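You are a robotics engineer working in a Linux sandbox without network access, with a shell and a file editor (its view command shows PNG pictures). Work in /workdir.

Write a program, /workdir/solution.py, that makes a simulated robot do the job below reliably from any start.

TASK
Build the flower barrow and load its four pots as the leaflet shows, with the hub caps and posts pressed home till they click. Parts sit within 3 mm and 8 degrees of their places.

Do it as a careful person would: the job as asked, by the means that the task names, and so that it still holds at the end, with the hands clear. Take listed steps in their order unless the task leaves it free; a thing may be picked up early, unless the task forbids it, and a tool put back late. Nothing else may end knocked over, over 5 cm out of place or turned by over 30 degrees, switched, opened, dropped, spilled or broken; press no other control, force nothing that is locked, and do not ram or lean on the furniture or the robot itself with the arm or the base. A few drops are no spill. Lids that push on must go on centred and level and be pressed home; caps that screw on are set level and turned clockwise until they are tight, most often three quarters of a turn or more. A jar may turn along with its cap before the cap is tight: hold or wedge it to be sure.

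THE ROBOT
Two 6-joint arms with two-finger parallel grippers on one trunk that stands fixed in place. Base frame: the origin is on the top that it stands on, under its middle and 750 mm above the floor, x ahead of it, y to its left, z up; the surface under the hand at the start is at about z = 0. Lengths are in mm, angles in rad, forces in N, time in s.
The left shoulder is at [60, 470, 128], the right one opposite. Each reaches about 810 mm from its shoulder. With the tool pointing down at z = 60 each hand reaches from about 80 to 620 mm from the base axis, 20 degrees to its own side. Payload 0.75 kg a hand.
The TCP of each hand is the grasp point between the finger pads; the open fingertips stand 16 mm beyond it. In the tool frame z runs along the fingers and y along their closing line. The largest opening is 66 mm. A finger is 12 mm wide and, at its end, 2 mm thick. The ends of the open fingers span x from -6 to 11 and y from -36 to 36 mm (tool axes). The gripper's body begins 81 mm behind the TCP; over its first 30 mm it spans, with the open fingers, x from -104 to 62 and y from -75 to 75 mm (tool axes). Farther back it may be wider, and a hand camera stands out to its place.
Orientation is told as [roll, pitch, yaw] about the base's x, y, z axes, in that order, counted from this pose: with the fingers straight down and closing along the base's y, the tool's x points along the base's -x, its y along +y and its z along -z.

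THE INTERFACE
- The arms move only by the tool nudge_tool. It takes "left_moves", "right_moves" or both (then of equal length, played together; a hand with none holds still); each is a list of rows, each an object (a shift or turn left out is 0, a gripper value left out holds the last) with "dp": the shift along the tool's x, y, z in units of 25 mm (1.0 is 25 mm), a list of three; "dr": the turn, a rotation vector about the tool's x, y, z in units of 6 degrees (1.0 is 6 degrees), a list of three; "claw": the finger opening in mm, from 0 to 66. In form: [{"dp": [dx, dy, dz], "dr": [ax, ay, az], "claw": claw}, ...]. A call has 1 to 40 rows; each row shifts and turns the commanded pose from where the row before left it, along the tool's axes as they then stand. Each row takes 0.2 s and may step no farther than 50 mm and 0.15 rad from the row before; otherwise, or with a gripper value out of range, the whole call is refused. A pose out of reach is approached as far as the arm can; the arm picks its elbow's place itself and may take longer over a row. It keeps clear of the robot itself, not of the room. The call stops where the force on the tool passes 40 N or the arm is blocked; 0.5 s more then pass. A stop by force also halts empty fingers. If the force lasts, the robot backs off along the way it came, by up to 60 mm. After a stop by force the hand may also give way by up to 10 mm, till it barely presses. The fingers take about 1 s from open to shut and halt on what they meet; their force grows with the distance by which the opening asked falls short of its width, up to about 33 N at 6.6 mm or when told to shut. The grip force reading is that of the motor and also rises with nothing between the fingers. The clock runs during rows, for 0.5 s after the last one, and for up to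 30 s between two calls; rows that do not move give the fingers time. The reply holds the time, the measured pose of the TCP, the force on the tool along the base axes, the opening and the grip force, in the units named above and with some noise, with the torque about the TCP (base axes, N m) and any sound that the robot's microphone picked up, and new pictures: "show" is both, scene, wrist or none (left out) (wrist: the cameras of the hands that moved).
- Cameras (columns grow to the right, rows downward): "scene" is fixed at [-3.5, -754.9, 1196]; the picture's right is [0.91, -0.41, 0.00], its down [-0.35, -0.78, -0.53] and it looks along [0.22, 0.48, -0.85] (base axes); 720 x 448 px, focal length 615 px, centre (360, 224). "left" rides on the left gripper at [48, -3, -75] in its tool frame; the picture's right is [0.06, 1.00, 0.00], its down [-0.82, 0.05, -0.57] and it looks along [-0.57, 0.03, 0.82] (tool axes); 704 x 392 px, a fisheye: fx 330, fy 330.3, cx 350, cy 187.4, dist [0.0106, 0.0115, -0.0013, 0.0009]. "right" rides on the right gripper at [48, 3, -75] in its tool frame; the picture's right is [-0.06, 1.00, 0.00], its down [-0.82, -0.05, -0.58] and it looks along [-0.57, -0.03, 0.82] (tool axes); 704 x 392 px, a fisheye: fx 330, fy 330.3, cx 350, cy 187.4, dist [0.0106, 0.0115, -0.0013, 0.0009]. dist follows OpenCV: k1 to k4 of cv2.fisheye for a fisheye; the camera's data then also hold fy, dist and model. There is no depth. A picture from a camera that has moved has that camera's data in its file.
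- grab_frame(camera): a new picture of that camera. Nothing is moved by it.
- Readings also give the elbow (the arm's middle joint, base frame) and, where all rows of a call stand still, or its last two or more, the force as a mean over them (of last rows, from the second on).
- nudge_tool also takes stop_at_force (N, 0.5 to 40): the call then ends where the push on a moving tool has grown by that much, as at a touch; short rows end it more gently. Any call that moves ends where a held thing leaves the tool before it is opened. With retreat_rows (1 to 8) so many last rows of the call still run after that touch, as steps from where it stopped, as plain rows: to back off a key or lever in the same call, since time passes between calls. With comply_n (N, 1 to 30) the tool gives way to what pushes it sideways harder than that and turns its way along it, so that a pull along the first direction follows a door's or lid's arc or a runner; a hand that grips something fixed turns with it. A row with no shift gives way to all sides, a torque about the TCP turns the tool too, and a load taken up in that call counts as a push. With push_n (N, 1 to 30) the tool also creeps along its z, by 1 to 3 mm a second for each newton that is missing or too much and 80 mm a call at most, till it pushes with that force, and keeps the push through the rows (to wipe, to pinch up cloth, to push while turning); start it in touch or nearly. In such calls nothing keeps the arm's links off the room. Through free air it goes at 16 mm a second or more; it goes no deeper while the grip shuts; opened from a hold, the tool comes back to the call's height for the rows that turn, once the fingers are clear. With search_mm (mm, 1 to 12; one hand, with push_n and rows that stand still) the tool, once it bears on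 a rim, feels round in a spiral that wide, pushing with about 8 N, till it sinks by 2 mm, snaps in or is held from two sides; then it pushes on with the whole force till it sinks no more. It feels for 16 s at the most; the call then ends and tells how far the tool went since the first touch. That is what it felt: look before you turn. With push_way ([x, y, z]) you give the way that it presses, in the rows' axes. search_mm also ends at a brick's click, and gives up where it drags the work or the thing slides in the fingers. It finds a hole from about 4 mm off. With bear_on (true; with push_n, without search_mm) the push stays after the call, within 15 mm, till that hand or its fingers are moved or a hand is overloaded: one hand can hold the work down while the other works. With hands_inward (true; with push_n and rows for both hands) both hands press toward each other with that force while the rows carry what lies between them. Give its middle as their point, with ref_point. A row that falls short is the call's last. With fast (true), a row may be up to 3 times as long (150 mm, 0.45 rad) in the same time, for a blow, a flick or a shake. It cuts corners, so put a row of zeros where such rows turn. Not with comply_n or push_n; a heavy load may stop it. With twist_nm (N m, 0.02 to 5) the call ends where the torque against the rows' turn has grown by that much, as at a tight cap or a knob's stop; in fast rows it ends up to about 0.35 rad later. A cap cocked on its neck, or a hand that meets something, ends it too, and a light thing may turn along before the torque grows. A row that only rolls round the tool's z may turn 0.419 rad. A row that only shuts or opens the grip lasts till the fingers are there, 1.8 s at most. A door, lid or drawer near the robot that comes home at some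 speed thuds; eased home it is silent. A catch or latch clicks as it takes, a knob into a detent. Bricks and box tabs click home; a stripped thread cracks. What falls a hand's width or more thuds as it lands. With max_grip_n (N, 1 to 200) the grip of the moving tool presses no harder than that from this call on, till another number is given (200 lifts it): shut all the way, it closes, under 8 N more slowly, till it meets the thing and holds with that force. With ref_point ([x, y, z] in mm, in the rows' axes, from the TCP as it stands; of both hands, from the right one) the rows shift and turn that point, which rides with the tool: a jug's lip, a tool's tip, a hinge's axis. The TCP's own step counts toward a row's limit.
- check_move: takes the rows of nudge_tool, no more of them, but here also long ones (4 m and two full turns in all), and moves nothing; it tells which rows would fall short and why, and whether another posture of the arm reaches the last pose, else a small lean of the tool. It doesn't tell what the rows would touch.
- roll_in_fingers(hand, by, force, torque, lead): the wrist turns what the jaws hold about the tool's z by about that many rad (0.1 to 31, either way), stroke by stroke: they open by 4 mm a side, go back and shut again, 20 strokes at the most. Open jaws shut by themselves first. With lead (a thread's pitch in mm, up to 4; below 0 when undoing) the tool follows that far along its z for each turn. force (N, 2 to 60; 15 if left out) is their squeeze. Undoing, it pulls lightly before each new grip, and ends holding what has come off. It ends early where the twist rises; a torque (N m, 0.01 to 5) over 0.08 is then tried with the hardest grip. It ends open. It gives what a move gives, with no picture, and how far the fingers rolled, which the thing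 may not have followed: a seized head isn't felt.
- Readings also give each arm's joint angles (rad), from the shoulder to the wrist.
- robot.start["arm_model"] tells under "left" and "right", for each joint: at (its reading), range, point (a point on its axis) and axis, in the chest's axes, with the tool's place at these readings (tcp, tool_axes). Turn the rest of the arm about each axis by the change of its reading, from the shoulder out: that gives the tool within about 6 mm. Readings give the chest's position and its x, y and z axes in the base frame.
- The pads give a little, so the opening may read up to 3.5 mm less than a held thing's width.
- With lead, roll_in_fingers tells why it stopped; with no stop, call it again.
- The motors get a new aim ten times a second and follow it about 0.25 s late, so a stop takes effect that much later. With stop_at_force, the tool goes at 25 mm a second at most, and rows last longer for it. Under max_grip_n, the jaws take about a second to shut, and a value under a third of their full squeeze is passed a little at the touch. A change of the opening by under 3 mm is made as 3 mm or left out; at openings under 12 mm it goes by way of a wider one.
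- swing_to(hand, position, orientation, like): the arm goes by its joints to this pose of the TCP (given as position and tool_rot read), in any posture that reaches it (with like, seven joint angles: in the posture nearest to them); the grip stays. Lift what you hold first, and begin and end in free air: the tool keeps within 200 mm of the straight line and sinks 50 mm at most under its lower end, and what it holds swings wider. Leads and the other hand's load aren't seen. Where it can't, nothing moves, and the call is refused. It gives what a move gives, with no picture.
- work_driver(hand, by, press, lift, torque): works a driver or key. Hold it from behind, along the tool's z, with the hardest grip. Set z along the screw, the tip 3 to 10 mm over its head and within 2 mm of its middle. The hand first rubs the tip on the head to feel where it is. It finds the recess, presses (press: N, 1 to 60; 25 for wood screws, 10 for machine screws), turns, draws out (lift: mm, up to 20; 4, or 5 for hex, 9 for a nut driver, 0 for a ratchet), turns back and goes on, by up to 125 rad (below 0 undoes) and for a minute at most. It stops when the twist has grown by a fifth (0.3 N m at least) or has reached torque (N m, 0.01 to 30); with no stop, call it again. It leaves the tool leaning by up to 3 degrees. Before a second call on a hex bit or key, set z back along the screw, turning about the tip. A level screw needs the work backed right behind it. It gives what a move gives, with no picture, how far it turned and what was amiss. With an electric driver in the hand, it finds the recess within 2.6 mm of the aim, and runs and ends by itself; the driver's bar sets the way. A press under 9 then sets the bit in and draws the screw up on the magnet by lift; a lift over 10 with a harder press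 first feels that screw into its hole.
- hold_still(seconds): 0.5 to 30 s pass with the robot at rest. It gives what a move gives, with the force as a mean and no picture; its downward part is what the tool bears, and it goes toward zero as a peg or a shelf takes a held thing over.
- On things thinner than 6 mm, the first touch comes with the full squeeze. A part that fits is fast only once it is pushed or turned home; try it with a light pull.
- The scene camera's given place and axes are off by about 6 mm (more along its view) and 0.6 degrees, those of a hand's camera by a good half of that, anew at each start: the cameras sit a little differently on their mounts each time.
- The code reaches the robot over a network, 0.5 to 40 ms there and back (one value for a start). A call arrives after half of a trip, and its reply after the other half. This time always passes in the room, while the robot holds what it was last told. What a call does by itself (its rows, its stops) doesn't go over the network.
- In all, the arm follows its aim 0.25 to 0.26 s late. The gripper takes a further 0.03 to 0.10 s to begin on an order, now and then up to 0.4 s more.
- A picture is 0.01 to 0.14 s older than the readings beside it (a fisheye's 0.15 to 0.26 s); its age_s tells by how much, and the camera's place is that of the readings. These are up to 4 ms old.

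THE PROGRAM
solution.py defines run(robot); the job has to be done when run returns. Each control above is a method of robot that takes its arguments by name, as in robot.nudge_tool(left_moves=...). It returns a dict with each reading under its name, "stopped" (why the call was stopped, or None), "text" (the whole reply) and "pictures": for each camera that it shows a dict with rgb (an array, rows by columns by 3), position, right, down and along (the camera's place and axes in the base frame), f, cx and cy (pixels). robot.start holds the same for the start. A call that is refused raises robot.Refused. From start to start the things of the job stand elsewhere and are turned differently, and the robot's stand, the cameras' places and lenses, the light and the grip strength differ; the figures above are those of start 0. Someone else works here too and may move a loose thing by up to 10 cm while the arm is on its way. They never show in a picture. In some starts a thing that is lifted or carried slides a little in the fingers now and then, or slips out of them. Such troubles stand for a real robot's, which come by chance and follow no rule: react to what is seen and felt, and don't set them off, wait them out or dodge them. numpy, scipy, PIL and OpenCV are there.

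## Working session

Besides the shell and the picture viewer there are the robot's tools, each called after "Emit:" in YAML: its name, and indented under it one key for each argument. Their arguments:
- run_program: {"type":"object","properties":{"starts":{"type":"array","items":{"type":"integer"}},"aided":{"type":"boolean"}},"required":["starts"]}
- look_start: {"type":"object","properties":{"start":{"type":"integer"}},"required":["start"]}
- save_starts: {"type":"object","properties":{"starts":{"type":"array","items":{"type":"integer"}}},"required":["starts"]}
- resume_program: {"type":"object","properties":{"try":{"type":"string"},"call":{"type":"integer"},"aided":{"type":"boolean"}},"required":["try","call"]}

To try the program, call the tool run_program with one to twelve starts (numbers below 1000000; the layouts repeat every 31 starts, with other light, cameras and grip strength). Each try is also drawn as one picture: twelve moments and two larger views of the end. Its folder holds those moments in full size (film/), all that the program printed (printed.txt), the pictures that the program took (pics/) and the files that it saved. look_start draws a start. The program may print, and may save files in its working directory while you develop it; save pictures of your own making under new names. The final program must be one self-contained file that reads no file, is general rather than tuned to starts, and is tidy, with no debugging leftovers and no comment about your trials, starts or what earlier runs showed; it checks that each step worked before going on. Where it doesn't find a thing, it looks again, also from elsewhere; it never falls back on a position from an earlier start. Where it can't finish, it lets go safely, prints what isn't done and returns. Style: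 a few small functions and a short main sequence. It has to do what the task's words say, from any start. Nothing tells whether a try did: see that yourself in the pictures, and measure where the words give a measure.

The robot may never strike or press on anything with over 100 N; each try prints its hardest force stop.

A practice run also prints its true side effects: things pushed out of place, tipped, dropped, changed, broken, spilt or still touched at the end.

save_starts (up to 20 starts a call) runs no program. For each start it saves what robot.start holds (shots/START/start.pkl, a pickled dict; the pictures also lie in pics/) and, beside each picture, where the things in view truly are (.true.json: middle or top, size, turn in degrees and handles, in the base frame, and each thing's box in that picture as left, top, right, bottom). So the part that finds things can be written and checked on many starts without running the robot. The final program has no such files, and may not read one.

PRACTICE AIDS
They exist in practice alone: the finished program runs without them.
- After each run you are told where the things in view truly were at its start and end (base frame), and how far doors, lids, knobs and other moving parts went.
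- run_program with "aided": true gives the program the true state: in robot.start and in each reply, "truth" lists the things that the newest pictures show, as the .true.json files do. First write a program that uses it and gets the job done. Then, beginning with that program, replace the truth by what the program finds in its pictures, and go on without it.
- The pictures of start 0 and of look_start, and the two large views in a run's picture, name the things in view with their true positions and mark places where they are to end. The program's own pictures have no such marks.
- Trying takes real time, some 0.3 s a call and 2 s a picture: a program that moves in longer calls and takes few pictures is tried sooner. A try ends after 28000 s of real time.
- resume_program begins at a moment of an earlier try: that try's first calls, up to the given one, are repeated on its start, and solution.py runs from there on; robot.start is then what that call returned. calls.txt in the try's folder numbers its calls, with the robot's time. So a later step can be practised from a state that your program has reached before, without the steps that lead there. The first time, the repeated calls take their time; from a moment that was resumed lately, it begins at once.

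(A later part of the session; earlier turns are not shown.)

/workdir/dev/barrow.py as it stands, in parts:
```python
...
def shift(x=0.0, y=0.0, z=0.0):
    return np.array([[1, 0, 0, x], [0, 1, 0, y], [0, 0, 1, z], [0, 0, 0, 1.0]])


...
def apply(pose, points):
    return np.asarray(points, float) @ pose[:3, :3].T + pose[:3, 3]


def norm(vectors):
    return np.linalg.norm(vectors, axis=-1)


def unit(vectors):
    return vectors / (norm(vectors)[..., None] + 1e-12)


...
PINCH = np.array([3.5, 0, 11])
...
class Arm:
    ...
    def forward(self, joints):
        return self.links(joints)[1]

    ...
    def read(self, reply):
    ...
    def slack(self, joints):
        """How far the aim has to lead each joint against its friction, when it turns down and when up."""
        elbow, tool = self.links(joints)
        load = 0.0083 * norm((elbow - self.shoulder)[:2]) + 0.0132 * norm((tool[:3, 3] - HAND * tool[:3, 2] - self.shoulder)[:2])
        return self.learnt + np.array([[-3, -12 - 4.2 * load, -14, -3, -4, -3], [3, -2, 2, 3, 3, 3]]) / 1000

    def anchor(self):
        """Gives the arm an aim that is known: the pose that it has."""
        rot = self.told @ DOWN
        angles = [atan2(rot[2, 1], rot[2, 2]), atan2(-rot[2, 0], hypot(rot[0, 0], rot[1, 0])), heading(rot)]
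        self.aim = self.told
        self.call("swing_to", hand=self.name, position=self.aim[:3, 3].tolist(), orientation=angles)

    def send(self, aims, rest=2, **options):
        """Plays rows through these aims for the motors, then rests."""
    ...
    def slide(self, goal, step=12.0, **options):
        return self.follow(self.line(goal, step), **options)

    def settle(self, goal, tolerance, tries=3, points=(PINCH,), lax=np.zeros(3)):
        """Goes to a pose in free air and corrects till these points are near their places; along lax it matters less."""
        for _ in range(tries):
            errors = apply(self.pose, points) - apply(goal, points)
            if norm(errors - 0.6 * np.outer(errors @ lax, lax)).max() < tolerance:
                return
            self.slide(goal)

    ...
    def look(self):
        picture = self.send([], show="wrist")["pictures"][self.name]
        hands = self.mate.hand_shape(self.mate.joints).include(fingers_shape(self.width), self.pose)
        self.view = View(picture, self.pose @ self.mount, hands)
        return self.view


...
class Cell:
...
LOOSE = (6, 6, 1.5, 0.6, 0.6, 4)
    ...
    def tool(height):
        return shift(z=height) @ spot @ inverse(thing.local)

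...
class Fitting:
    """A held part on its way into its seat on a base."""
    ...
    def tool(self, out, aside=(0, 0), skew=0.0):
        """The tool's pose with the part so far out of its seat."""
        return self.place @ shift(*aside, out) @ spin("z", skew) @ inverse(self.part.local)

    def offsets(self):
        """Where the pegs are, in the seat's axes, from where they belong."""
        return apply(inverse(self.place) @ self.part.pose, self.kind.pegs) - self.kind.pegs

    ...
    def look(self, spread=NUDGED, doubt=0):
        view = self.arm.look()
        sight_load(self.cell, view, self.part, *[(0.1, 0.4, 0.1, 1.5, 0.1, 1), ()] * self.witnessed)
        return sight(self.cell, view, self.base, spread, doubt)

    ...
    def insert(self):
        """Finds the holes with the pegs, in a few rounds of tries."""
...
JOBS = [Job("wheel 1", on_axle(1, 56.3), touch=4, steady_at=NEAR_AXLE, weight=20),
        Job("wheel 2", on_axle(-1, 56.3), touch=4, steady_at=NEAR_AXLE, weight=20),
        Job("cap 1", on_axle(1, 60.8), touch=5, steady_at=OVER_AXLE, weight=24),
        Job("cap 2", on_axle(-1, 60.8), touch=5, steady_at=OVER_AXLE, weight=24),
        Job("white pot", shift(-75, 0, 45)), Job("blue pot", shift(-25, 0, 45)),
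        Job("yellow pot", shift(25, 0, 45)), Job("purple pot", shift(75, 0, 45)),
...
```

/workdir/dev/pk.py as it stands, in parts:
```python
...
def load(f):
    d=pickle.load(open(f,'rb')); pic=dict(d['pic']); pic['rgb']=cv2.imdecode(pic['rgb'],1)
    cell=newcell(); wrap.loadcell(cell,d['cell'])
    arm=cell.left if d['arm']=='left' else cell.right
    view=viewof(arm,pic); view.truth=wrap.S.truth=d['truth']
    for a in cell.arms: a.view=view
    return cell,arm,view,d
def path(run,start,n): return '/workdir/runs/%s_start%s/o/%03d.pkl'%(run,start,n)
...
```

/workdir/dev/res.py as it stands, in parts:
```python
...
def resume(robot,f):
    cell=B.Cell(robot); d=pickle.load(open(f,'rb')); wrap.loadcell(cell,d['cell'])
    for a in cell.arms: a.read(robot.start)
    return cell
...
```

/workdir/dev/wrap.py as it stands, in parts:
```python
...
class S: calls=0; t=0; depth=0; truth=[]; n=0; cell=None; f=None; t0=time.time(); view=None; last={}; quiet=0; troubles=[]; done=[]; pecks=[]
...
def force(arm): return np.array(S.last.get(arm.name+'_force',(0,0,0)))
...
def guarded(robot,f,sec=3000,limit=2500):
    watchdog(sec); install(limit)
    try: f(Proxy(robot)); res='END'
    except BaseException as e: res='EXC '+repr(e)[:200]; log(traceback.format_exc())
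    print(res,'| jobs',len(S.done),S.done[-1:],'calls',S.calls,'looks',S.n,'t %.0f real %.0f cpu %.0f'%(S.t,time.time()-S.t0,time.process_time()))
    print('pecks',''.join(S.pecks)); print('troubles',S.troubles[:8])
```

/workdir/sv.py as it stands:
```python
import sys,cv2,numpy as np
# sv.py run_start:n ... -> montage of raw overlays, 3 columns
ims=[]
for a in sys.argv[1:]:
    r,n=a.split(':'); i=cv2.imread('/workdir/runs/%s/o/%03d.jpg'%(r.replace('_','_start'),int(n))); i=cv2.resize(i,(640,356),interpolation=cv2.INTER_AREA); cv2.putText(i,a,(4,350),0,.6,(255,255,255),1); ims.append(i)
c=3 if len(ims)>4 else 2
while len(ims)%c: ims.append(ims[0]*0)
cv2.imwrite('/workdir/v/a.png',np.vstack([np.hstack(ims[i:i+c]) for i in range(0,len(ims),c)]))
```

Emit:
resume_program:
  try: "012_start33"
  call: 293
  aided: true

```text
start 33: the program ran to its end; ended at 865 s after 26 calls; force stops 0; side effects: barrow body is still touched; barrow hub is still touched; picture: runs/016_start33/film.png
truly, at the start (base frame, mm): barrow body middle [334.0, -77.0, 27.0], turned -73.0 degrees; pink wheel middle [318.0, 231.0, 37.0], turned -116.0 degrees; picket rail middle [163.0, 261.0, 28.0], turned -116.0 degrees; pink wheel middle [280.0, 154.0, 37.0], turned -116.0 degrees; picket rail middle [203.0, 242.0, 28.0], turned -116.0 degrees; white flower pot middle [237.0, -509.0, 25.0], turned -62.0 degrees; blue flower pot middle [126.0, -108.0, 25.0], turned -173.0 degrees; yellow flower pot middle [210.0, -19.0, 25.0], turned -166.0 degrees; purple flower pot middle [182.0, -305.0, 25.0], turned -29.0 degrees; striped awning middle [395.0, -370.0, 12.0], turned -90.0 degrees; shop sign middle [230.0, 171.0, 28.0], turned -116.0 degrees; hub cap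 middle [280.0, -388.0, 8.0], turned -132.0 degrees; awning post middle [277.0, 267.0, 74.0], turned -116.0 degrees; hub cap middle [110.0, -362.0, 8.0], turned -28.0 degrees; awning post middle [253.0, 218.0, 74.0], turned -116.0 degrees; drilled block middle [230.0, 229.0, 10.0], turned -116.0 degrees
truly, at the end (base frame, mm): barrow body middle [232.0, 6.0, 27.0], turned 173.0 degrees; pink wheel middle [314.0, 53.0, 29.0], turned -7.0 degrees; picket rail middle [163.0, 261.0, 28.0], turned -116.0 degrees; pink wheel middle [300.0, -59.0, 29.0], turned -7.0 degrees; picket rail middle [203.0, 242.0, 28.0], turned -116.0 degrees; white flower pot middle [237.0, -509.0, 25.0], turned -62.0 degrees; blue flower pot middle [126.0, -108.0, 25.0], turned -173.0 degrees; yellow flower pot middle [119.0, -213.0, 25.0], turned -160.0 degrees; purple flower pot middle [182.0, -305.0, 25.0], turned -29.0 degrees; striped awning middle [395.0, -370.0, 12.0], turned -90.0 degrees; shop sign middle [230.0, 171.0, 28.0], turned -116.0 degrees; hub cap middle [299.0, -71.0, 30.0], turned 173.0 degrees; awning post middle [277.0, 267.0, 74.0], turned -116.0 degrees; hub cap middle [110.0, -362.0, 8.0], turned -28.0 degrees; awning post middle [253.0, 218.0, 74.0], turned -116.0 degrees; flower barrow leaflet middle [539.0, -53.0, 133.0], turned -90.0 degrees
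  t 837.5 L [-1.7, 5.8, 25.6] R [0.8, -1.9, -6.4] []
3 F -4.5 off [1.1 2.7 4.2] [-55.8  72.   31. ] [-54.8 -57.1  29. ] [-55.4  54.9  29. ] []
3 F -7.9 off [1.  2.5 4.1] [-55.8  72.   31. ] [-54.8 -57.1  29. ] [-55.4  54.9  29. ] []
3 F -13.4 off [1.  2.5 2.3] [-54.3  71.4  31. ] [-54.8 -55.7  29. ] [-54.4  56.2  29. ] []
3 F -15.2 off [0.9 2.4 1.5] [-55.1  70.2  31. ] [-54.8 -55.7  29. ] [-55.4  56.1  29. ] []
-6 F -8.2 off [1.  2.7 1.3] [-56.1  70.1  31. ] [-54.8 -55.7  29. ] [-55.4  56.1  29. ] []
regrip 17.2 [ 0.4 -1.3 10.5]
3 F -2.2 off [0.7 1.  3.4] [-55.1  70.2  30. ] [-55.7 -56.8  29. ] [-55.4  56.1  29. ] []
3 F -6.6 off [0.7 0.9 3.4] [-55.1  70.2  30. ] [-55.7 -56.8  29. ] [-55.4  56.1  29. ] []
3 F -13.5 off [0.5 1.  3.2] [-55.   69.3  30. ] [-55.7 -56.8  29. ] [-55.4  56.1  29. ] []
3 F -17.7 off [0.5 1.2 1.9] [-54.9  68.3  30. ] [-54.7 -56.6  29. ] [-54.4  56.2  29. ] ['heard: snap']
[-0.2 -1.   9. ]
END | jobs 0 [] calls 26 looks 12 t 865 real 57 cpu 3
pecks 
troubles []
```

```bash
cd /workdir; cat > solution.py <<'E'
import sys; sys.path.insert(0,'/workdir/dev')
import wrap, barrow as B, res, numpy as np, cv2
from barrow import *
def builtin(arm,force,n=8,**k):
    way=unit(force)@arm.aim[:3,:3]; t=wrap.S.t
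    o=arm.robot.nudge_tool(**{arm.name+'_moves':[{}]*n},push_n=float(norm(force)),push_way=way.tolist(),**k)
    for a in arm,arm.mate: a.read(o)
    ex=[l[:330] for l in o['text'].split('\n') if not l.startswith(('left','right','t:','chest'))]
    print('  dt %.1f'%(o['t']-t),'F',o[arm.name+'_force'],o['stopped'],ex)
def main(robot):
    cell=res.resume(robot,'/workdir/runs/012_start33/o/068.pkl'); L,R=cell.left,cell.right
    job=JOBS[2]; f=Fitting(cell,R,job); f.look(); way=f.inward*[1,1,0]
    builtin(L,-24*Z,15,bear_on=True); f.look(LOOSE,10)
    R.send([shift(*way*-14)@R.aim])
    for aside in ((0,0),(2,0),(0,-2),(-2,1),(0,2.5),(3,-2)):
        R.slide(f.tool(19,aside)); R.slide(f.tool(15,aside)); f.look(LOOSE); R.settle(f.tool(10.5,aside),.9,3,f.pegs,f.inward)
        print(aside,'from',f.offsets()[0])
        builtin(R,10*way,2,search_mm=4); a=f.offsets()[0]; f.look(LOOSE); print('   ->',a,f.offsets()[0])
        try:
            down,up=R.slack(R.joints); p=R.pose; keep=R.told; R.told=R.forward(R.raw+(down+up)/2); R.anchor()
            print('   anchored: moved',apply(R.pose,PINCH)-apply(p,PINCH),'F',wrap.force(R),'t',wrap.S.t)
        except Trouble as e: print(e); break
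def run(robot): wrap.guarded(robot,main,900,150)
E
```

```text
(no output)
```

Emit:
resume_program:
  try: "012_start33"
  call: 293
  aided: true

```text
start 33: the program ran to its end; ended at 939 s after 38 calls; force stops 1, the hardest at 46 N; side effects: barrow body is still touched; barrow hub is still touched; picture: runs/017_start33/film.png
truly, at the start (base frame, mm): barrow body middle [334.0, -77.0, 27.0], turned -73.0 degrees; pink wheel middle [318.0, 231.0, 37.0], turned -116.0 degrees; picket rail middle [163.0, 261.0, 28.0], turned -116.0 degrees; pink wheel middle [280.0, 154.0, 37.0], turned -116.0 degrees; picket rail middle [203.0, 242.0, 28.0], turned -116.0 degrees; white flower pot middle [237.0, -509.0, 25.0], turned -62.0 degrees; blue flower pot middle [126.0, -108.0, 25.0], turned -173.0 degrees; yellow flower pot middle [210.0, -19.0, 25.0], turned -166.0 degrees; purple flower pot middle [182.0, -305.0, 25.0], turned -29.0 degrees; striped awning middle [395.0, -370.0, 12.0], turned -90.0 degrees; shop sign middle [230.0, 171.0, 28.0], turned -116.0 degrees; hub cap middle [280.0, -388.0, 8.0], turned -132.0 degrees; awning post middle [277.0, 267.0, 74.0], turned -116.0 degrees; hub cap middle [110.0, -362.0, 8.0], turned -28.0 degrees; awning post middle [253.0, 218.0, 74.0], turned -116.0 degrees; drilled block middle [230.0, 229.0, 10.0], turned -116.0 degrees
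truly, at the end (base frame, mm): barrow body middle [237.0, 0.0, 27.0], turned 179.0 degrees; pink wheel middle [313.0, 55.0, 29.0], turned -1.0 degrees; picket rail middle [163.0, 261.0, 28.0], turned -116.0 degrees; pink wheel middle [312.0, -57.0, 29.0], turned -2.0 degrees; picket rail middle [203.0, 242.0, 28.0], turned -116.0 degrees; white flower pot middle [237.0, -509.0, 25.0], turned -62.0 degrees; blue flower pot middle [126.0, -108.0, 25.0], turned -173.0 degrees; yellow flower pot middle [119.0, -213.0, 25.0], turned -160.0 degrees; purple flower pot middle [182.0, -305.0, 25.0], turned -29.0 degrees; striped awning middle [395.0, -370.0, 12.0], turned -90.0 degrees; shop sign middle [230.0, 171.0, 28.0], turned -116.0 degrees; hub cap middle [321.0, -89.0, 49.0], turned -175.0 degrees; awning post middle [277.0, 267.0, 74.0], turned -116.0 degrees; hub cap middle [110.0, -362.0, 8.0], turned -28.0 degrees; awning post middle [253.0, 218.0, 74.0], turned -116.0 degrees; flower barrow leaflet middle [539.0, -53.0, 133.0], turned -90.0 degrees
  dt 3.6 F [-1.7, 5.8, 25.7] None []
(0, 0) from [-0.3 -0.2 10.9]
  dt 12.8 F [-0.3, -0.3, 0.5] stopped in row 2 (right hand): it sank and bears again, or is held from two sides; the commanded pose is now the measured one ['the right tool went since the first touch: [4.6, 7.0, 0.9]', 'stopped in row 2 (right hand): it sank and bears again, or is held from two sides; the commanded pose is now the measured one']
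   -> [-2.1 -3.   0. ] [-0.4 -2.9  0. ]
   anchored: moved [ 0.  -0.7 -0.6] F [ 0.5  0.3 -1. ] t 862.4
(2, 0) from [ 2.2  0.5 11.2]
  dt 17.7 F [-1.1, -8.2, 0.2] None ['the right tool went since the first touch: [0.8, 3.0, 2.0]']
   -> [ -0.1 -11.4  -5.2] [  4.8 -11.6  -2.4]
   anchored: moved [ 0.1 -0.3 -0.1] F [ 0.2 -2.4  1.1] t 887.5
(0, -2) from [-0.9 -2.4 10.3]
  dt 17.8 F [3.2, -7.0, 4.6] None ['the right tool went since the first touch: [3.3, 1.0, -1.4]']
   -> [ -6.9 -10.6  -3.5] [ -3.5 -11.8  -1.3]
   anchored: moved [-0.4 -1.1 -1. ] F [-1.2 -0.7 -0.6] t 915.2
(-2, 1) from [-1.8  1.  10.8]
  dt 13.2 F [-5.5, -15.7, 2.1] None ['the right tool went since the first touch: [9.4, 5.3, 8.3]']
   -> [-9.2 -7.4 -1.2] [-9.  -5.4  4.7]
   anchored: moved [ 0.4 -0.4 -0.1] F [ 0.  -1.2  0. ] t 937.0
EXC Trouble('the right arm was stopped in row 8 (right hand): the force on the tool passed its limit at 46 N (the readings are from after the stop); the commanded pose is now the measured one') | jobs 0 [] calls 38 looks 10 t 939 real 339 cpu 3
pecks 
troubles []
```

```bash
cd /workdir; cat dev/one.py dev/tint.py; python sv.py 012_50:97 012_50:96 012_33:75 012_33:76 012_33:74 012_33:41
```

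```text
"""one.py RUN start:n:thing ... -> refit and draw matched (green) / unmatched (red) points"""
from pk import *
import sys
ims=[]
for a in sys.argv[2:]:
    s,n,name=a.split(':'); c,arm,v,d=load(path(sys.argv[1],s,int(n))); t=c[name]
    if t.parent in c.arms:
        _bf=B.best_fit; got=[]; B.best_fit=lambda *a:got.append(_bf(*a)) or got[-1]; B.sight_load(c,v,t); B.best_fit=_bf; f=got[0]
    else:
        if isinstance(t.parent,B.Thing): B.sight(c,v,t.parent,B.LOOSE,10)
        f=B.search(c,v,t,B.LOOSE,10)
    print(a,'q %.2f n %d'%(f.quality,f.count),wrap.cmp(B.Thing('',t.kind,f.pose)))
    e=B.Edges(v,t.kind.shape,f.pose,c.cover(v,[t])); P=e.pixels(f.pose); F,w=e.match(f.pose,2); ok=(abs(((P-F)*e.across).sum(1))<1)&(w>0)
    lo,hi=P.min(0)-15,P.max(0)+15; k=min(480/(hi-lo)[0],640/(hi-lo)[1]); M=np.array([[k,0,-lo[0]*k],[0,k,-lo[1]*k]])
    im=cv2.warpAffine(v.picture['rgb'][...,::-1],M,(480,640),flags=cv2.INTER_CUBIC)
    for p,o in zip(P,ok): cv2.circle(im,tuple(((p-lo)*k*8).astype(int)),12,(0,255,0) if o else (0,0,255),-1,cv2.LINE_AA,3)
    cv2.putText(im,a,(4,630),0,.6,(255,255,255),1); ims.append(im)
c=min(4,len(ims))
while len(ims)%c: ims.append(ims[0]*0)
cv2.imwrite('/workdir/v/a.png',np.vstack([np.hstack(ims[i:i+c]) for i in range(0,len(ims),c)]))
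from pk import *
import sys
COL={B.WOOD:(150,190,220),B.WHITE:(255,255,255),B.GREY:(128,128,128),B.TAN:(0,120,230),B.GREEN:(120,255,0),B.MOSS:(0,100,0),B.PINK:(150,0,255),B.BLUE:(255,60,0),B.PURPLE:(255,0,160),B.YELLOW:(0,255,255)}
out=[]
for a in sys.argv[1:]:
    r,n=a.split(':'); cell,arm,v,d=load(path(*r.split('_'),int(n)))
    t=sum(v.tints[c][...,None]*np.array(k) for c,k in COL.items())
    out.append(np.vstack([v.rgb[...,::-1],t]).astype(np.uint8))
cv2.imwrite('/workdir/v/a.png',cv2.resize(np.hstack(out),None,fx=min(1,1900/704/len(out)),fy=min(1,1900/704/len(out)),interpolation=cv2.INTER_AREA))
```

View /workdir/v/a.png

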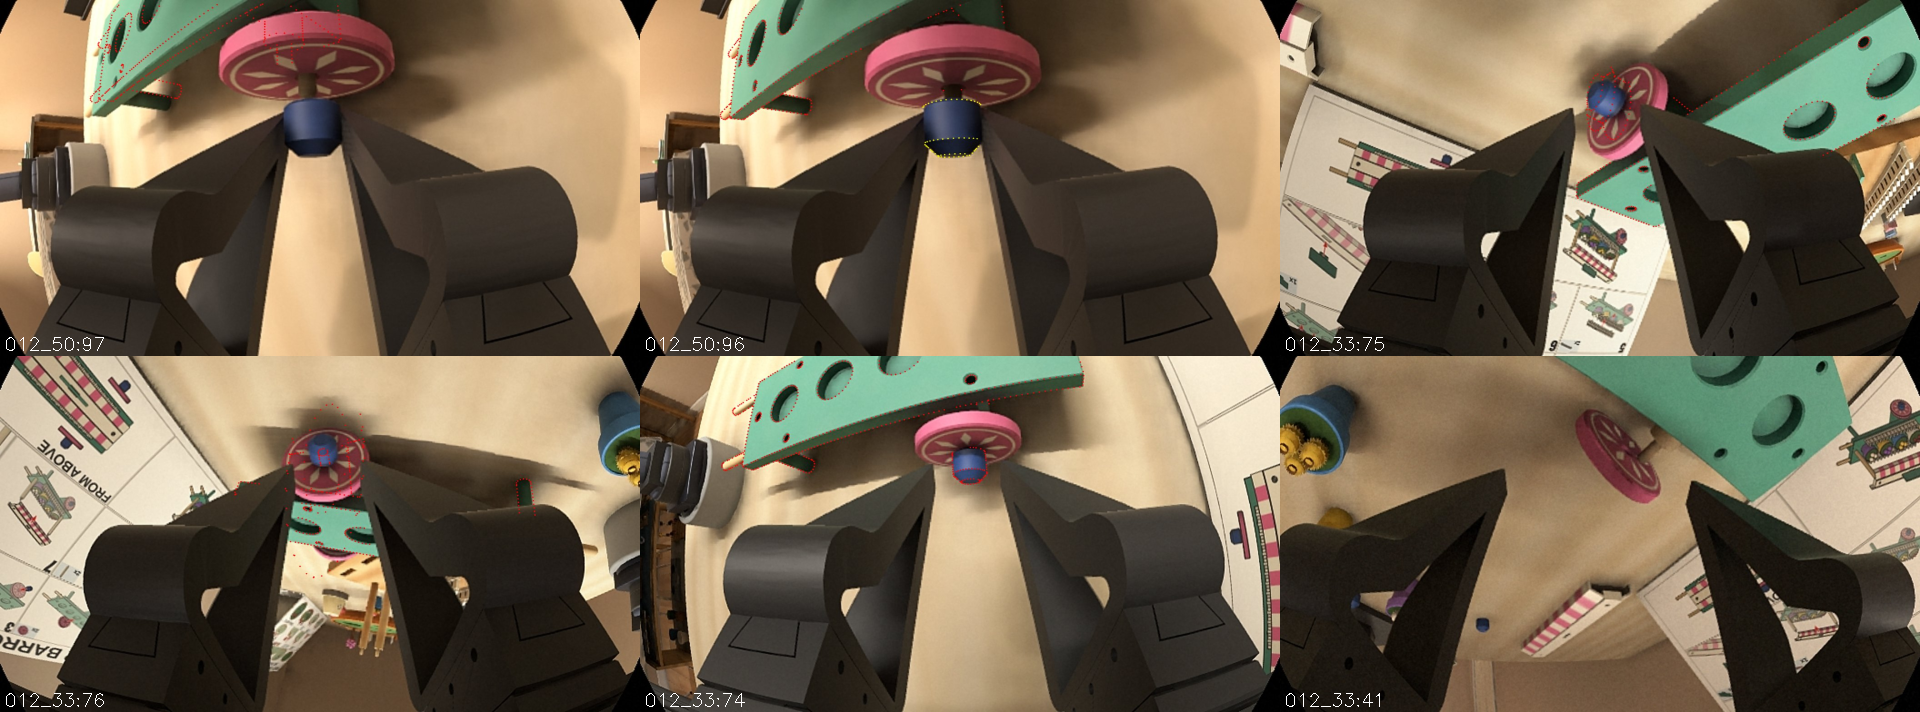

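```bash
cd /workdir/dev; cat > t15.py <<'E'
from pk import *
for n in (96,97,98):
    c,arm,v,d=load(path('012',50,n)); p=v.picture
    print({k:(np.round(x,2) if k!='rgb' else '') for k,x in p.items() if k not in('model',)})
    print(c['cap 1'].local[:3,3], d['pose'][:3,3])
E
python t15.py; python one.py 012 "50:97:cap 1" "50:97:body" "33:75:cap 1" "33:76:cap 1"
```

```text
{'position': array([ 377.4, -144.1,  115.3]), 'right': array([ 0.8, -0.3, -0.5]), 'down': array([-0.4, -0.9, -0.1]), 'along': array([-0.5,  0.2, -0.8]), 'f': np.float64(330.0), 'cx': np.float64(350.0), 'cy': np.float64(187.4), 'fy': np.float64(330.3), 'dist': array([ 0.,  0., -0.,  0.]), 'age_s': np.float64(0.18), 'rgb': ''}
[10.3 -0.3 14.3] [ 370.5 -139.3  111.3]
{'position': array([ 378.4, -148.6,  113. ]), 'right': array([ 0.8, -0.3, -0.5]), 'down': array([-0.4, -0.9, -0.1]), 'along': array([-0.5,  0.3, -0.8]), 'f': np.float64(330.0), 'cx': np.float64(350.0), 'cy': np.float64(187.4), 'fy': np.float64(330.3), 'dist': array([ 0.,  0., -0.,  0.]), 'age_s': np.float64(0.18), 'rgb': ''}
[10.1 -0.3 14.4] [ 371.6 -143.9  109. ]
{'position': array([ 376.4, -138. ,  114. ]), 'right': array([ 0.8, -0.3, -0.5]), 'down': array([-0.4, -0.9, -0.1]), 'along': array([-0.4,  0.2, -0.9]), 'f': np.float64(330.0), 'cx': np.float64(350.0), 'cy': np.float64(187.4), 'fy': np.float64(330.3), 'dist': array([ 0.,  0., -0.,  0.]), 'age_s': np.float64(0.2), 'rgb': ''}
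[10.1 -0.3 14.4] [ 369.6 -133.5  110.1]
50:97:cap 1 q 0.05 n 3  [est-true [-6.   0.5  0.7] yaw -1.7 tilt 90.1/89]Traceback (most recent call last):
  File "/workdir/dev/one.py", line 13, in <module>
    e=B.Edges(v,t.kind.shape,f.pose,c.cover(v,[t])); P=e.pixels(f.pose); F,w=e.match(f.pose,2); ok=(abs(((P-F)*e.across).sum(1))<1)&(w>0)
                                                                             ~~~~~~~^^^^^^^^^^
  File "/workdir/dev/barrow.py", line 395, in match
    profile = sum(sample(self.view.rgb, lines + k * self.along[:, None]) for k in (-1.2, 0, 1.2)) / 3
              ~~~^^^^^^^^^^^^^^^^^^^^^^^^^^^^^^^^^^^^^^^^^^^^^^^^^^^^^^^^^^^^^^^^^^^^^^^^^^^^^^^^
  File "/workdir/dev/barrow.py", line 395, in <genexpr>
    profile = sum(sample(self.view.rgb, lines + k * self.along[:, None]) for k in (-1.2, 0, 1.2)) / 3
                  ~~~~~~^^^^^^^^^^^^^^^^^^^^^^^^^^^^^^^^^^^^^^^^^^^^^^^^
  File "/workdir/dev/barrow.py", line 317, in sample
    return cv2.remap(image, pixels[..., 0], pixels[..., 1], cv2.INTER_LINEAR, borderMode=cv2.BORDER_REPLICATE)
           ~~~~~~~~~^^^^^^^^^^^^^^^^^^^^^^^^^^^^^^^^^^^^^^^^^^^^^^^^^^^^^^^^^^^^^^^^^^^^^^^^^^^^^^^^^^^^^^^^^^
cv2.error: OpenCV(4.12.0) /io/opencv/modules/imgproc/src/imgwarp.cpp:1703: error: (-215:Assertion failed) !_map1.empty() in function 'remap'
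```

View /workdir/v/a.png

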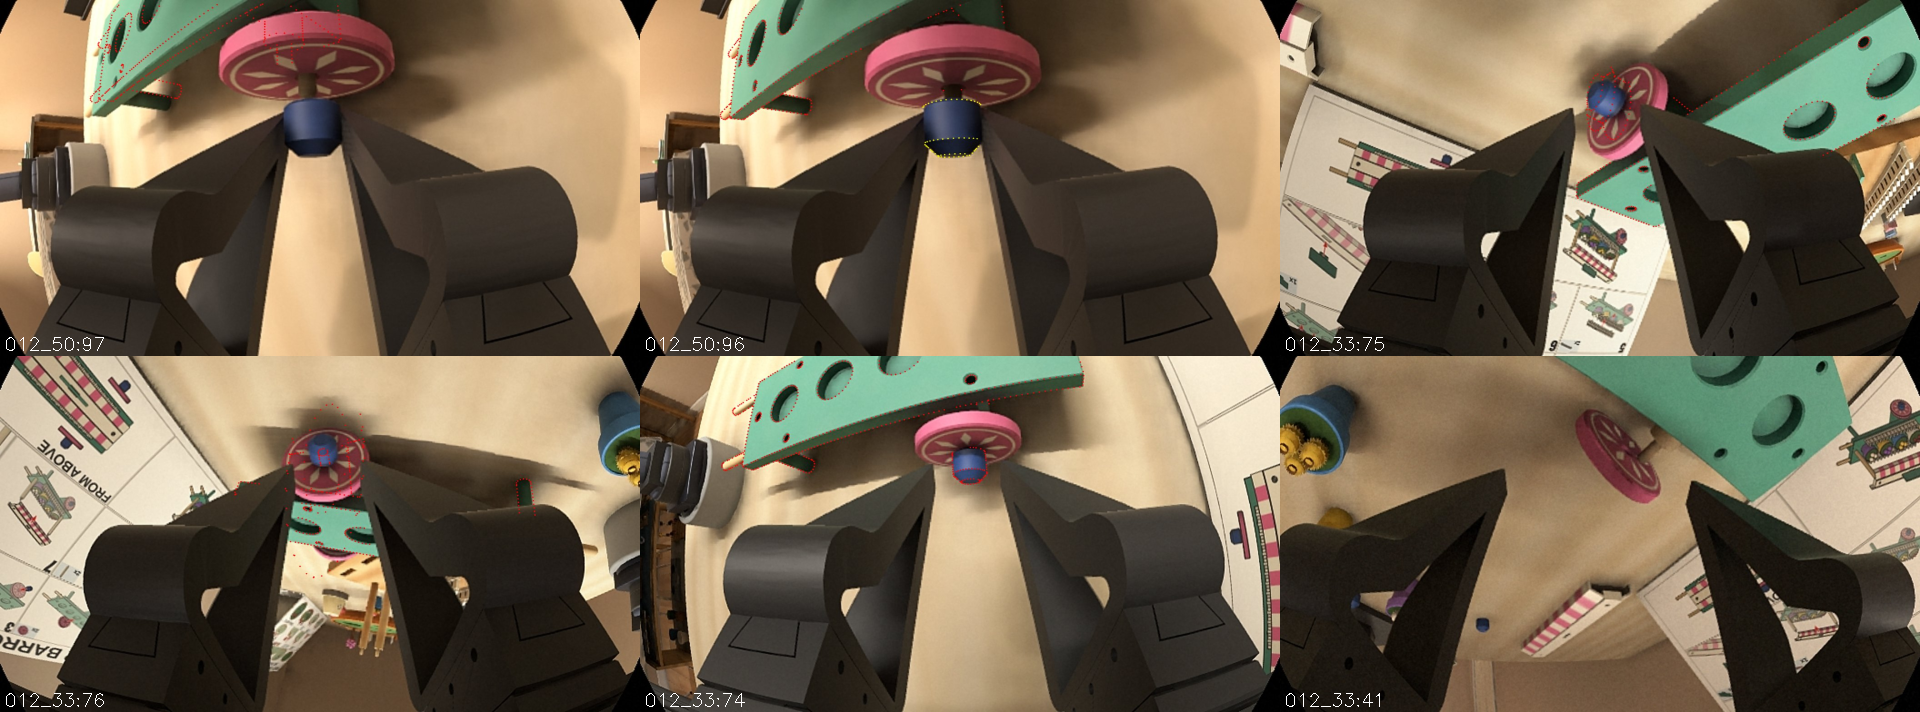

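```bash
cd /workdir; wc -l src/*.py; cat build.sh; cat src/a_geometry.py src/b_shapes.py
```

```text
   94 src/a_geometry.py
  209 src/b_shapes.py
  141 src/c_vision.py
  222 src/d_arm.py
  262 src/e_things.py
  138 src/fa_seeing.py
  176 src/fb_finding.py
  228 src/g_skills.py
  160 src/h_plans.py
  112 src/i_main.py
 1742 total
cd /workdir; cat src/[a-z]*_*.py > dev/barrow.py
"""Builds the flower barrow and loads its pots.

Every part has a model of its edges. A hand's camera fits these models to find
the parts, to see how one lies in the fingers and to check that it is seated.
Lengths are in mm; poses are 4 x 4 matrices.
"""
from copy import copy
from itertools import islice, product
from math import acos, atan2, cos, hypot, pi, radians, sin

import cv2
import numpy as np
from scipy.optimize import least_squares
from scipy.spatial import ConvexHull
from scipy.spatial.distance import cdist


class Trouble(Exception):
    """A step didn't work out, and may be tried again."""


def first(entry):
    return entry[0]


# ---------------------------------------------------------------- poses

def shift(x=0.0, y=0.0, z=0.0):
    return np.array([[1, 0, 0, x], [0, 1, 0, y], [0, 0, 1, z], [0, 0, 0, 1.0]])


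def turn(axis, angle):
    pose, i, j = np.eye(4), *{"x": (1, 2), "y": (2, 0), "z": (0, 1)}[axis]
    pose[i, i] = pose[j, j] = cos(angle)
    pose[j, i], pose[i, j] = sin(angle), -sin(angle)
    return pose


def spin(axis, degrees):
    return turn(axis, radians(degrees))


def twist(six):
    """The pose of a shift and a rotation vector."""
    pose = shift(*six[:3])
    pose[:3, :3] = cv2.Rodrigues(np.array(six[3:], float))[0]
    return pose


def untwist(pose):
    rot = pose[:3, :3]
    axis = np.array([rot[2, 1] - rot[1, 2], rot[0, 2] - rot[2, 0], rot[1, 0] - rot[0, 1]]) / 2
    angle = atan2(norm(axis), (rot.trace() - 1) / 2)
    vector = axis * angle / (norm(axis) + 1e-12) if angle < 3 else cv2.Rodrigues(rot)[0].ravel()
    return np.concatenate([pose[:3, 3], vector])


def inverse(pose):
    back = np.eye(4)
    back[:3, :3], back[:3, 3] = pose[:3, :3].T, -pose[:3, 3] @ pose[:3, :3]
    return back


def apply(pose, points):
    return np.asarray(points, float) @ pose[:3, :3].T + pose[:3, 3]


def norm(vectors):
    return np.linalg.norm(vectors, axis=-1)


def unit(vectors):
    return vectors / (norm(vectors)[..., None] + 1e-12)


def apart(one, other):
    return norm(one[:3, 3] - other[:3, 3])


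def heading(pose):
    return atan2(pose[1, 0], pose[0, 0])


def level(pose, height=0.0):
    """The pose as it would be, standing upright at this height."""
    return shift(pose[0, 3], pose[1, 3], height) @ turn("z", heading(pose))


def circle(centre, axis, radius, count):
    u = unit(np.cross(axis, [1, 0, 0] if abs(axis[0]) < 0.9 else [0, 1, 0]))
    angles = np.arange(count)[:, None] * 2 * pi / count
    return centre + radius * (u * np.cos(angles) + np.cross(axis, u) * np.sin(angles))


# ---------------------------------------------------------------- shapes

PLAIN, WOOD, WHITE, GREY, TAN, PRINT, INK, PALE, GREEN, MOSS, PINK, BLUE, PURPLE, YELLOW, DARK = range(1, 16)
X, Y, Z = np.eye(3)
SIDES = (1, -1)


class Shape:
    """Convex solids and the edges to be seen on them."""

    def __init__(self, step=3.0):
        self.step, self.tubes, self.colours = step, [], np.zeros(0, int)
        self.points, self.tangents = np.zeros((0, 3)), np.zeros((0, 3))
        self.planes, self.balls = np.zeros((0, 26, 4)), np.zeros((0, 4))

    def edge(self, points, tangents):
        self.points = np.vstack([self.points, points])
        self.tangents = np.vstack([self.tangents, np.broadcast_to(tangents, points.shape)])

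    def dots(self, a, b, step=None):
        a, b = np.array(a, float), np.array(b, float)
        count = max(1, int(norm(b - a) / (step or self.step) + 0.37))
        return a + np.outer((np.arange(count) + 0.5) / count, b - a), np.tile(unit(b - a), (count, 1))

    def line(self, a, b, step=None):
        self.edge(*self.dots(a, b, step))

    def ring(self, centre, axis, radius):
        points = circle(centre, axis, radius, max(14, int(2 * pi * radius / self.step)))
        self.edge(points, unit(np.cross(axis, points - centre)))

    def solid(self, corners, colour=PLAIN):
        planes = np.unique(ConvexHull(corners).equations.round(3), axis=0)
        centre = np.mean(corners, axis=0)
        self.planes = np.concatenate([self.planes, np.resize(planes, (1, 26, 4))])
        self.balls = np.vstack([self.balls, [*centre, norm(corners - centre).max()]])
        self.colours = np.append(self.colours, colour)

    def prism(self, face, depth, colour=PLAIN, edges=True):
        face = np.array(face, float)
        self.solid(np.vstack([face, face + depth]), colour)
        for i in range(len(face) * edges):
            self.line(face[i - 1], face[i])
            self.line(face[i - 1] + depth, face[i] + depth)
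            self.line(face[i], face[i] + depth)

    def box(self, xs, ys, zs, colour=PLAIN, edges=True):
        face = [(xs[i], ys[j], zs[0]) for i, j in ((0, 0), (1, 0), (1, 1), (0, 1))]
        self.prism(face, (zs[1] - zs[0]) * Z, colour, edges)

    def tube(self, a, b, radii, colour=PLAIN, rims=(1, 1), sides=True):
        a, b, radii = np.array(a, float), np.array(b, float), np.resize(radii, 2)
        self.solid(np.vstack([circle(end, unit(b - a), r, 24) for end, r in zip((a, b), radii)]), colour)
        for end, radius, rim in zip((a, b), radii, rims):
            if rim:
                self.ring(end, unit(b - a), radius)
        self.tubes += [(a, b, *radii)] * sides

    def include(self, other, pose=np.eye(4)):
        """Adds the solids of another shape, without its edges."""
        self.planes = np.concatenate([self.planes, other.planes @ inverse(pose)])
        self.balls = np.vstack([self.balls, np.c_[apply(pose, other.balls[:, :3]), other.balls[:, 3]]])
        self.colours = np.append(self.colours, other.colours)
        return self

    def outline(self, eye):
        """All edge points with their tangents, with the flanks of the tubes as seen from the eye."""
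        edges = [(self.points, self.tangents)]
        for a, b, ra, rb in self.tubes:
            axis = unit(b - a)
            out = eye - a - (eye - a) @ axis * axis
            c = np.clip((ra + (rb - ra) * (eye - a) @ axis / norm(b - a)) / (norm(out) + 1e-9), -1, 1)
            for side in SIDES:
                flank = c * unit(out) + side * np.sqrt(1 - c * c) * np.cross(axis, unit(out))
                edges.append(self.dots(a + ra * flank, b + rb * flank, min(self.step, norm(b - a) / 9)))
        return np.vstack([e[0] for e in edges]), np.vstack([e[1] for e in edges])

    def cast(self, eye, rays, grow=0.0):
        """How far each ray goes till it meets a solid, and that solid's colour."""
        centres = self.balls[:, :3] - eye
        near = (centres ** 2).sum(1) - (rays @ centres.T) ** 2 < (self.balls[:, 3] + 2 * abs(grow)) ** 2
        ray, solid = np.nonzero(near)
        slope = np.einsum("npk,nk->np", self.planes[solid, :, :3], rays[ray]) + 1e-12
        cuts = (grow - self.planes @ np.append(eye, 1))[solid] / slope
        enter, leave = np.where(slope < 0, cuts, 0).max(1), np.where(slope > 0, cuts, np.inf).min(1)
        hits = np.flatnonzero(enter < leave)
        hits = hits[np.argsort(-enter[hits])]
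        depth, colour = np.full(len(rays), np.inf), np.zeros(len(rays), int)
        depth[ray[hits]], colour[ray[hits]] = enter[hits], self.colours[solid[hits]]
        return depth, colour


def body_shape():
    s = Shape(3)
    s.box((-120, 120), (-40, 40), (43, 54), GREEN)
    s.box((-64, -46), (-40, 40), (0, 43), GREEN)
    for k in SIDES:
        for x, y, radius in ((108, 0, 3.7), (65, 32, 2.8), (65, -32, 2.8), (25, 0, 15), (75, 0, 15)):
            s.ring((k * x, y, 53.8), Z, radius)
        s.tube((-55, 40 * k, 30), (-55, 52 * k, 30), 8, rims=(0, 1))
        s.tube((-55, 52 * k, 30), (-55, 68 * k, 30), 3, rims=(0, 1))
        s.tube((95, 30 * k, 0), (95, 30 * k, 43), 6, GREEN, rims=(1, 0))
        s.tube((120, 28 * k, 48.5), (162, 28 * k, 48.5), 3.7, rims=(0, 1))
    return s


def block_shape():
    s = Shape(4)
    s.box((-85, 85), (-100, 100), (0, 20), TAN)
    return s


def wheel_shape():
    s = Shape(2.5)
    s.tube(-4 * Z, 4 * Z, 29, PINK)
    for k, radius in product(SIDES, (25.9, 23.6, 3.7)):
        s.ring(4 * k * Z, Z, radius)
    return s


def cap_shape():
    s = Shape(1.5)
    s.tube(0 * Z, 11.8 * Z, 9, BLUE)
    s.tube(11.8 * Z, 16 * Z, (9, 5), BLUE, rims=(0, 1))
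    return s


def pot_shape(clay, flowers):
    s = Shape(2.5)
    s.tube(0 * Z, 26 * Z, (12.2, 18.6), clay, rims=(1, 0))
    s.tube(26 * Z, 35.2 * Z, (21, 21.5), clay)
    s.tube(35 * Z, 35.3 * Z, 19.6, MOSS, rims=(0, 1), sides=False)
    s.tube(36 * Z, 48 * Z, 16, rims=(0, 0), sides=False)
    s.tube(47 * Z, 48.5 * Z, 11, flowers, rims=(0, 0), sides=False)
    return s


def rail_shape():
    s = Shape(3)
    s.box((-85, 85), (-3, 3), (0, 5), WHITE)
    s.box((-85, 85), (-3, 3), (15.3, 18.4), WHITE)
    for x in (np.arange(14) - 6.5) * 12.46:
        corners = ((-4.1, 5), (4.1, 5), (4.1, 20.3), (0, 24.5), (-4.1, 20.3))
        s.prism([(x + dx, -2.5, z) for dx, z in corners], 5 * Y, WHITE)
    for k in SIDES:
        s.tube((65 * k, 0, -8), (65 * k, 0, 0), 2.2, rims=(1, 0))
    return s


def post_shape():
    s = Shape(2.5)
    s.tube(0 * Z, 105 * Z, 6, TAN)
    s.tube(105 * Z, 116 * Z, 2.4, rims=(0, 0))
    s.tube(-8 * Z, 0 * Z, 3, rims=(0, 0))
    return s


def awning_shape():
    s = Shape(3)
    s.box((-122, 122), (-12, 12), (12, 23), WHITE)
    for k in SIDES:
        slope = [(0, y * k, z) for y, z in ((12, 21.9), (29.5, 12.2), (29.5, 9.2), (12, 18.9))]
        s.prism(slope - 122 * X, 244 * X, WHITE)
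        s.box((-122, 122), sorted((27.5 * k, 29.5 * k)), (0, 11.2), edges=False)
        s.line((-122, 29.5 * k, 0), (122, 29.5 * k, 0))
        s.ring((108 * k, 0, 23), Z, 2.6)
        s.line((-10.3, 2.3 * k, 23), (10.3, 2.3 * k, 23), 1.5)
        s.line((10.3 * k, -2.3, 23), (10.3 * k, 2.3, 23), 1.5)
        for x in np.arange(-3, 4) * 32.55 - 8.15:
            s.prism(slope + x * X + 0.05 * Z, 16.3 * X, PINK, edges=False)
            s.line(slope[0] + x * X, slope[1] + x * X)
            s.line(slope[0] + (x + 16.3) * X, slope[1] + (x + 16.3) * X)
    return s


def sign_shape():
    s = Shape(2)
    s.box((-35, 35), (-2, 2), (0, 24), GREEN)
    s.box((-10, 10), (-2, 2), (-9, 0), GREEN)
    return s


def leaflet_shape():
    s = Shape(8)
    s.prism([(0, -210, 0), (135, -210, 265), (193, -210, 0)], 420 * Y, PRINT, edges=False)
    return s


def finger_section(depth, opening, side):
    """The corners of a finger's cross-section at this tool z."""
    back = (15.5 - depth) / 50.5
    xs = max(-1.4 - 18.4 * back, -24), min(8.4 + 10 * back, 24)
    ys = -0.1 + 5.1 * back, min(2 + 22 * back, 33)
    return [(x, side * (opening / 2 + y), depth) for x in xs for y in ys]


def fingers_shape(opening):
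    s = Shape(2)
    for side in SIDES:
        tip, middle = finger_section(15.5, opening, side), finger_section(-35, opening, side)
        root = [(x, side * (opening / 2 + y), -70) for x in (-32, 34) for y in (7, 45)]
        s.solid(np.array(tip + middle), DARK)
        s.solid(np.array(middle + root), DARK)
        s.line(tip[0], tip[2], 0.7)
        s.line(tip[0], middle[0])
        s.line(tip[3], middle[3])
    return s
```

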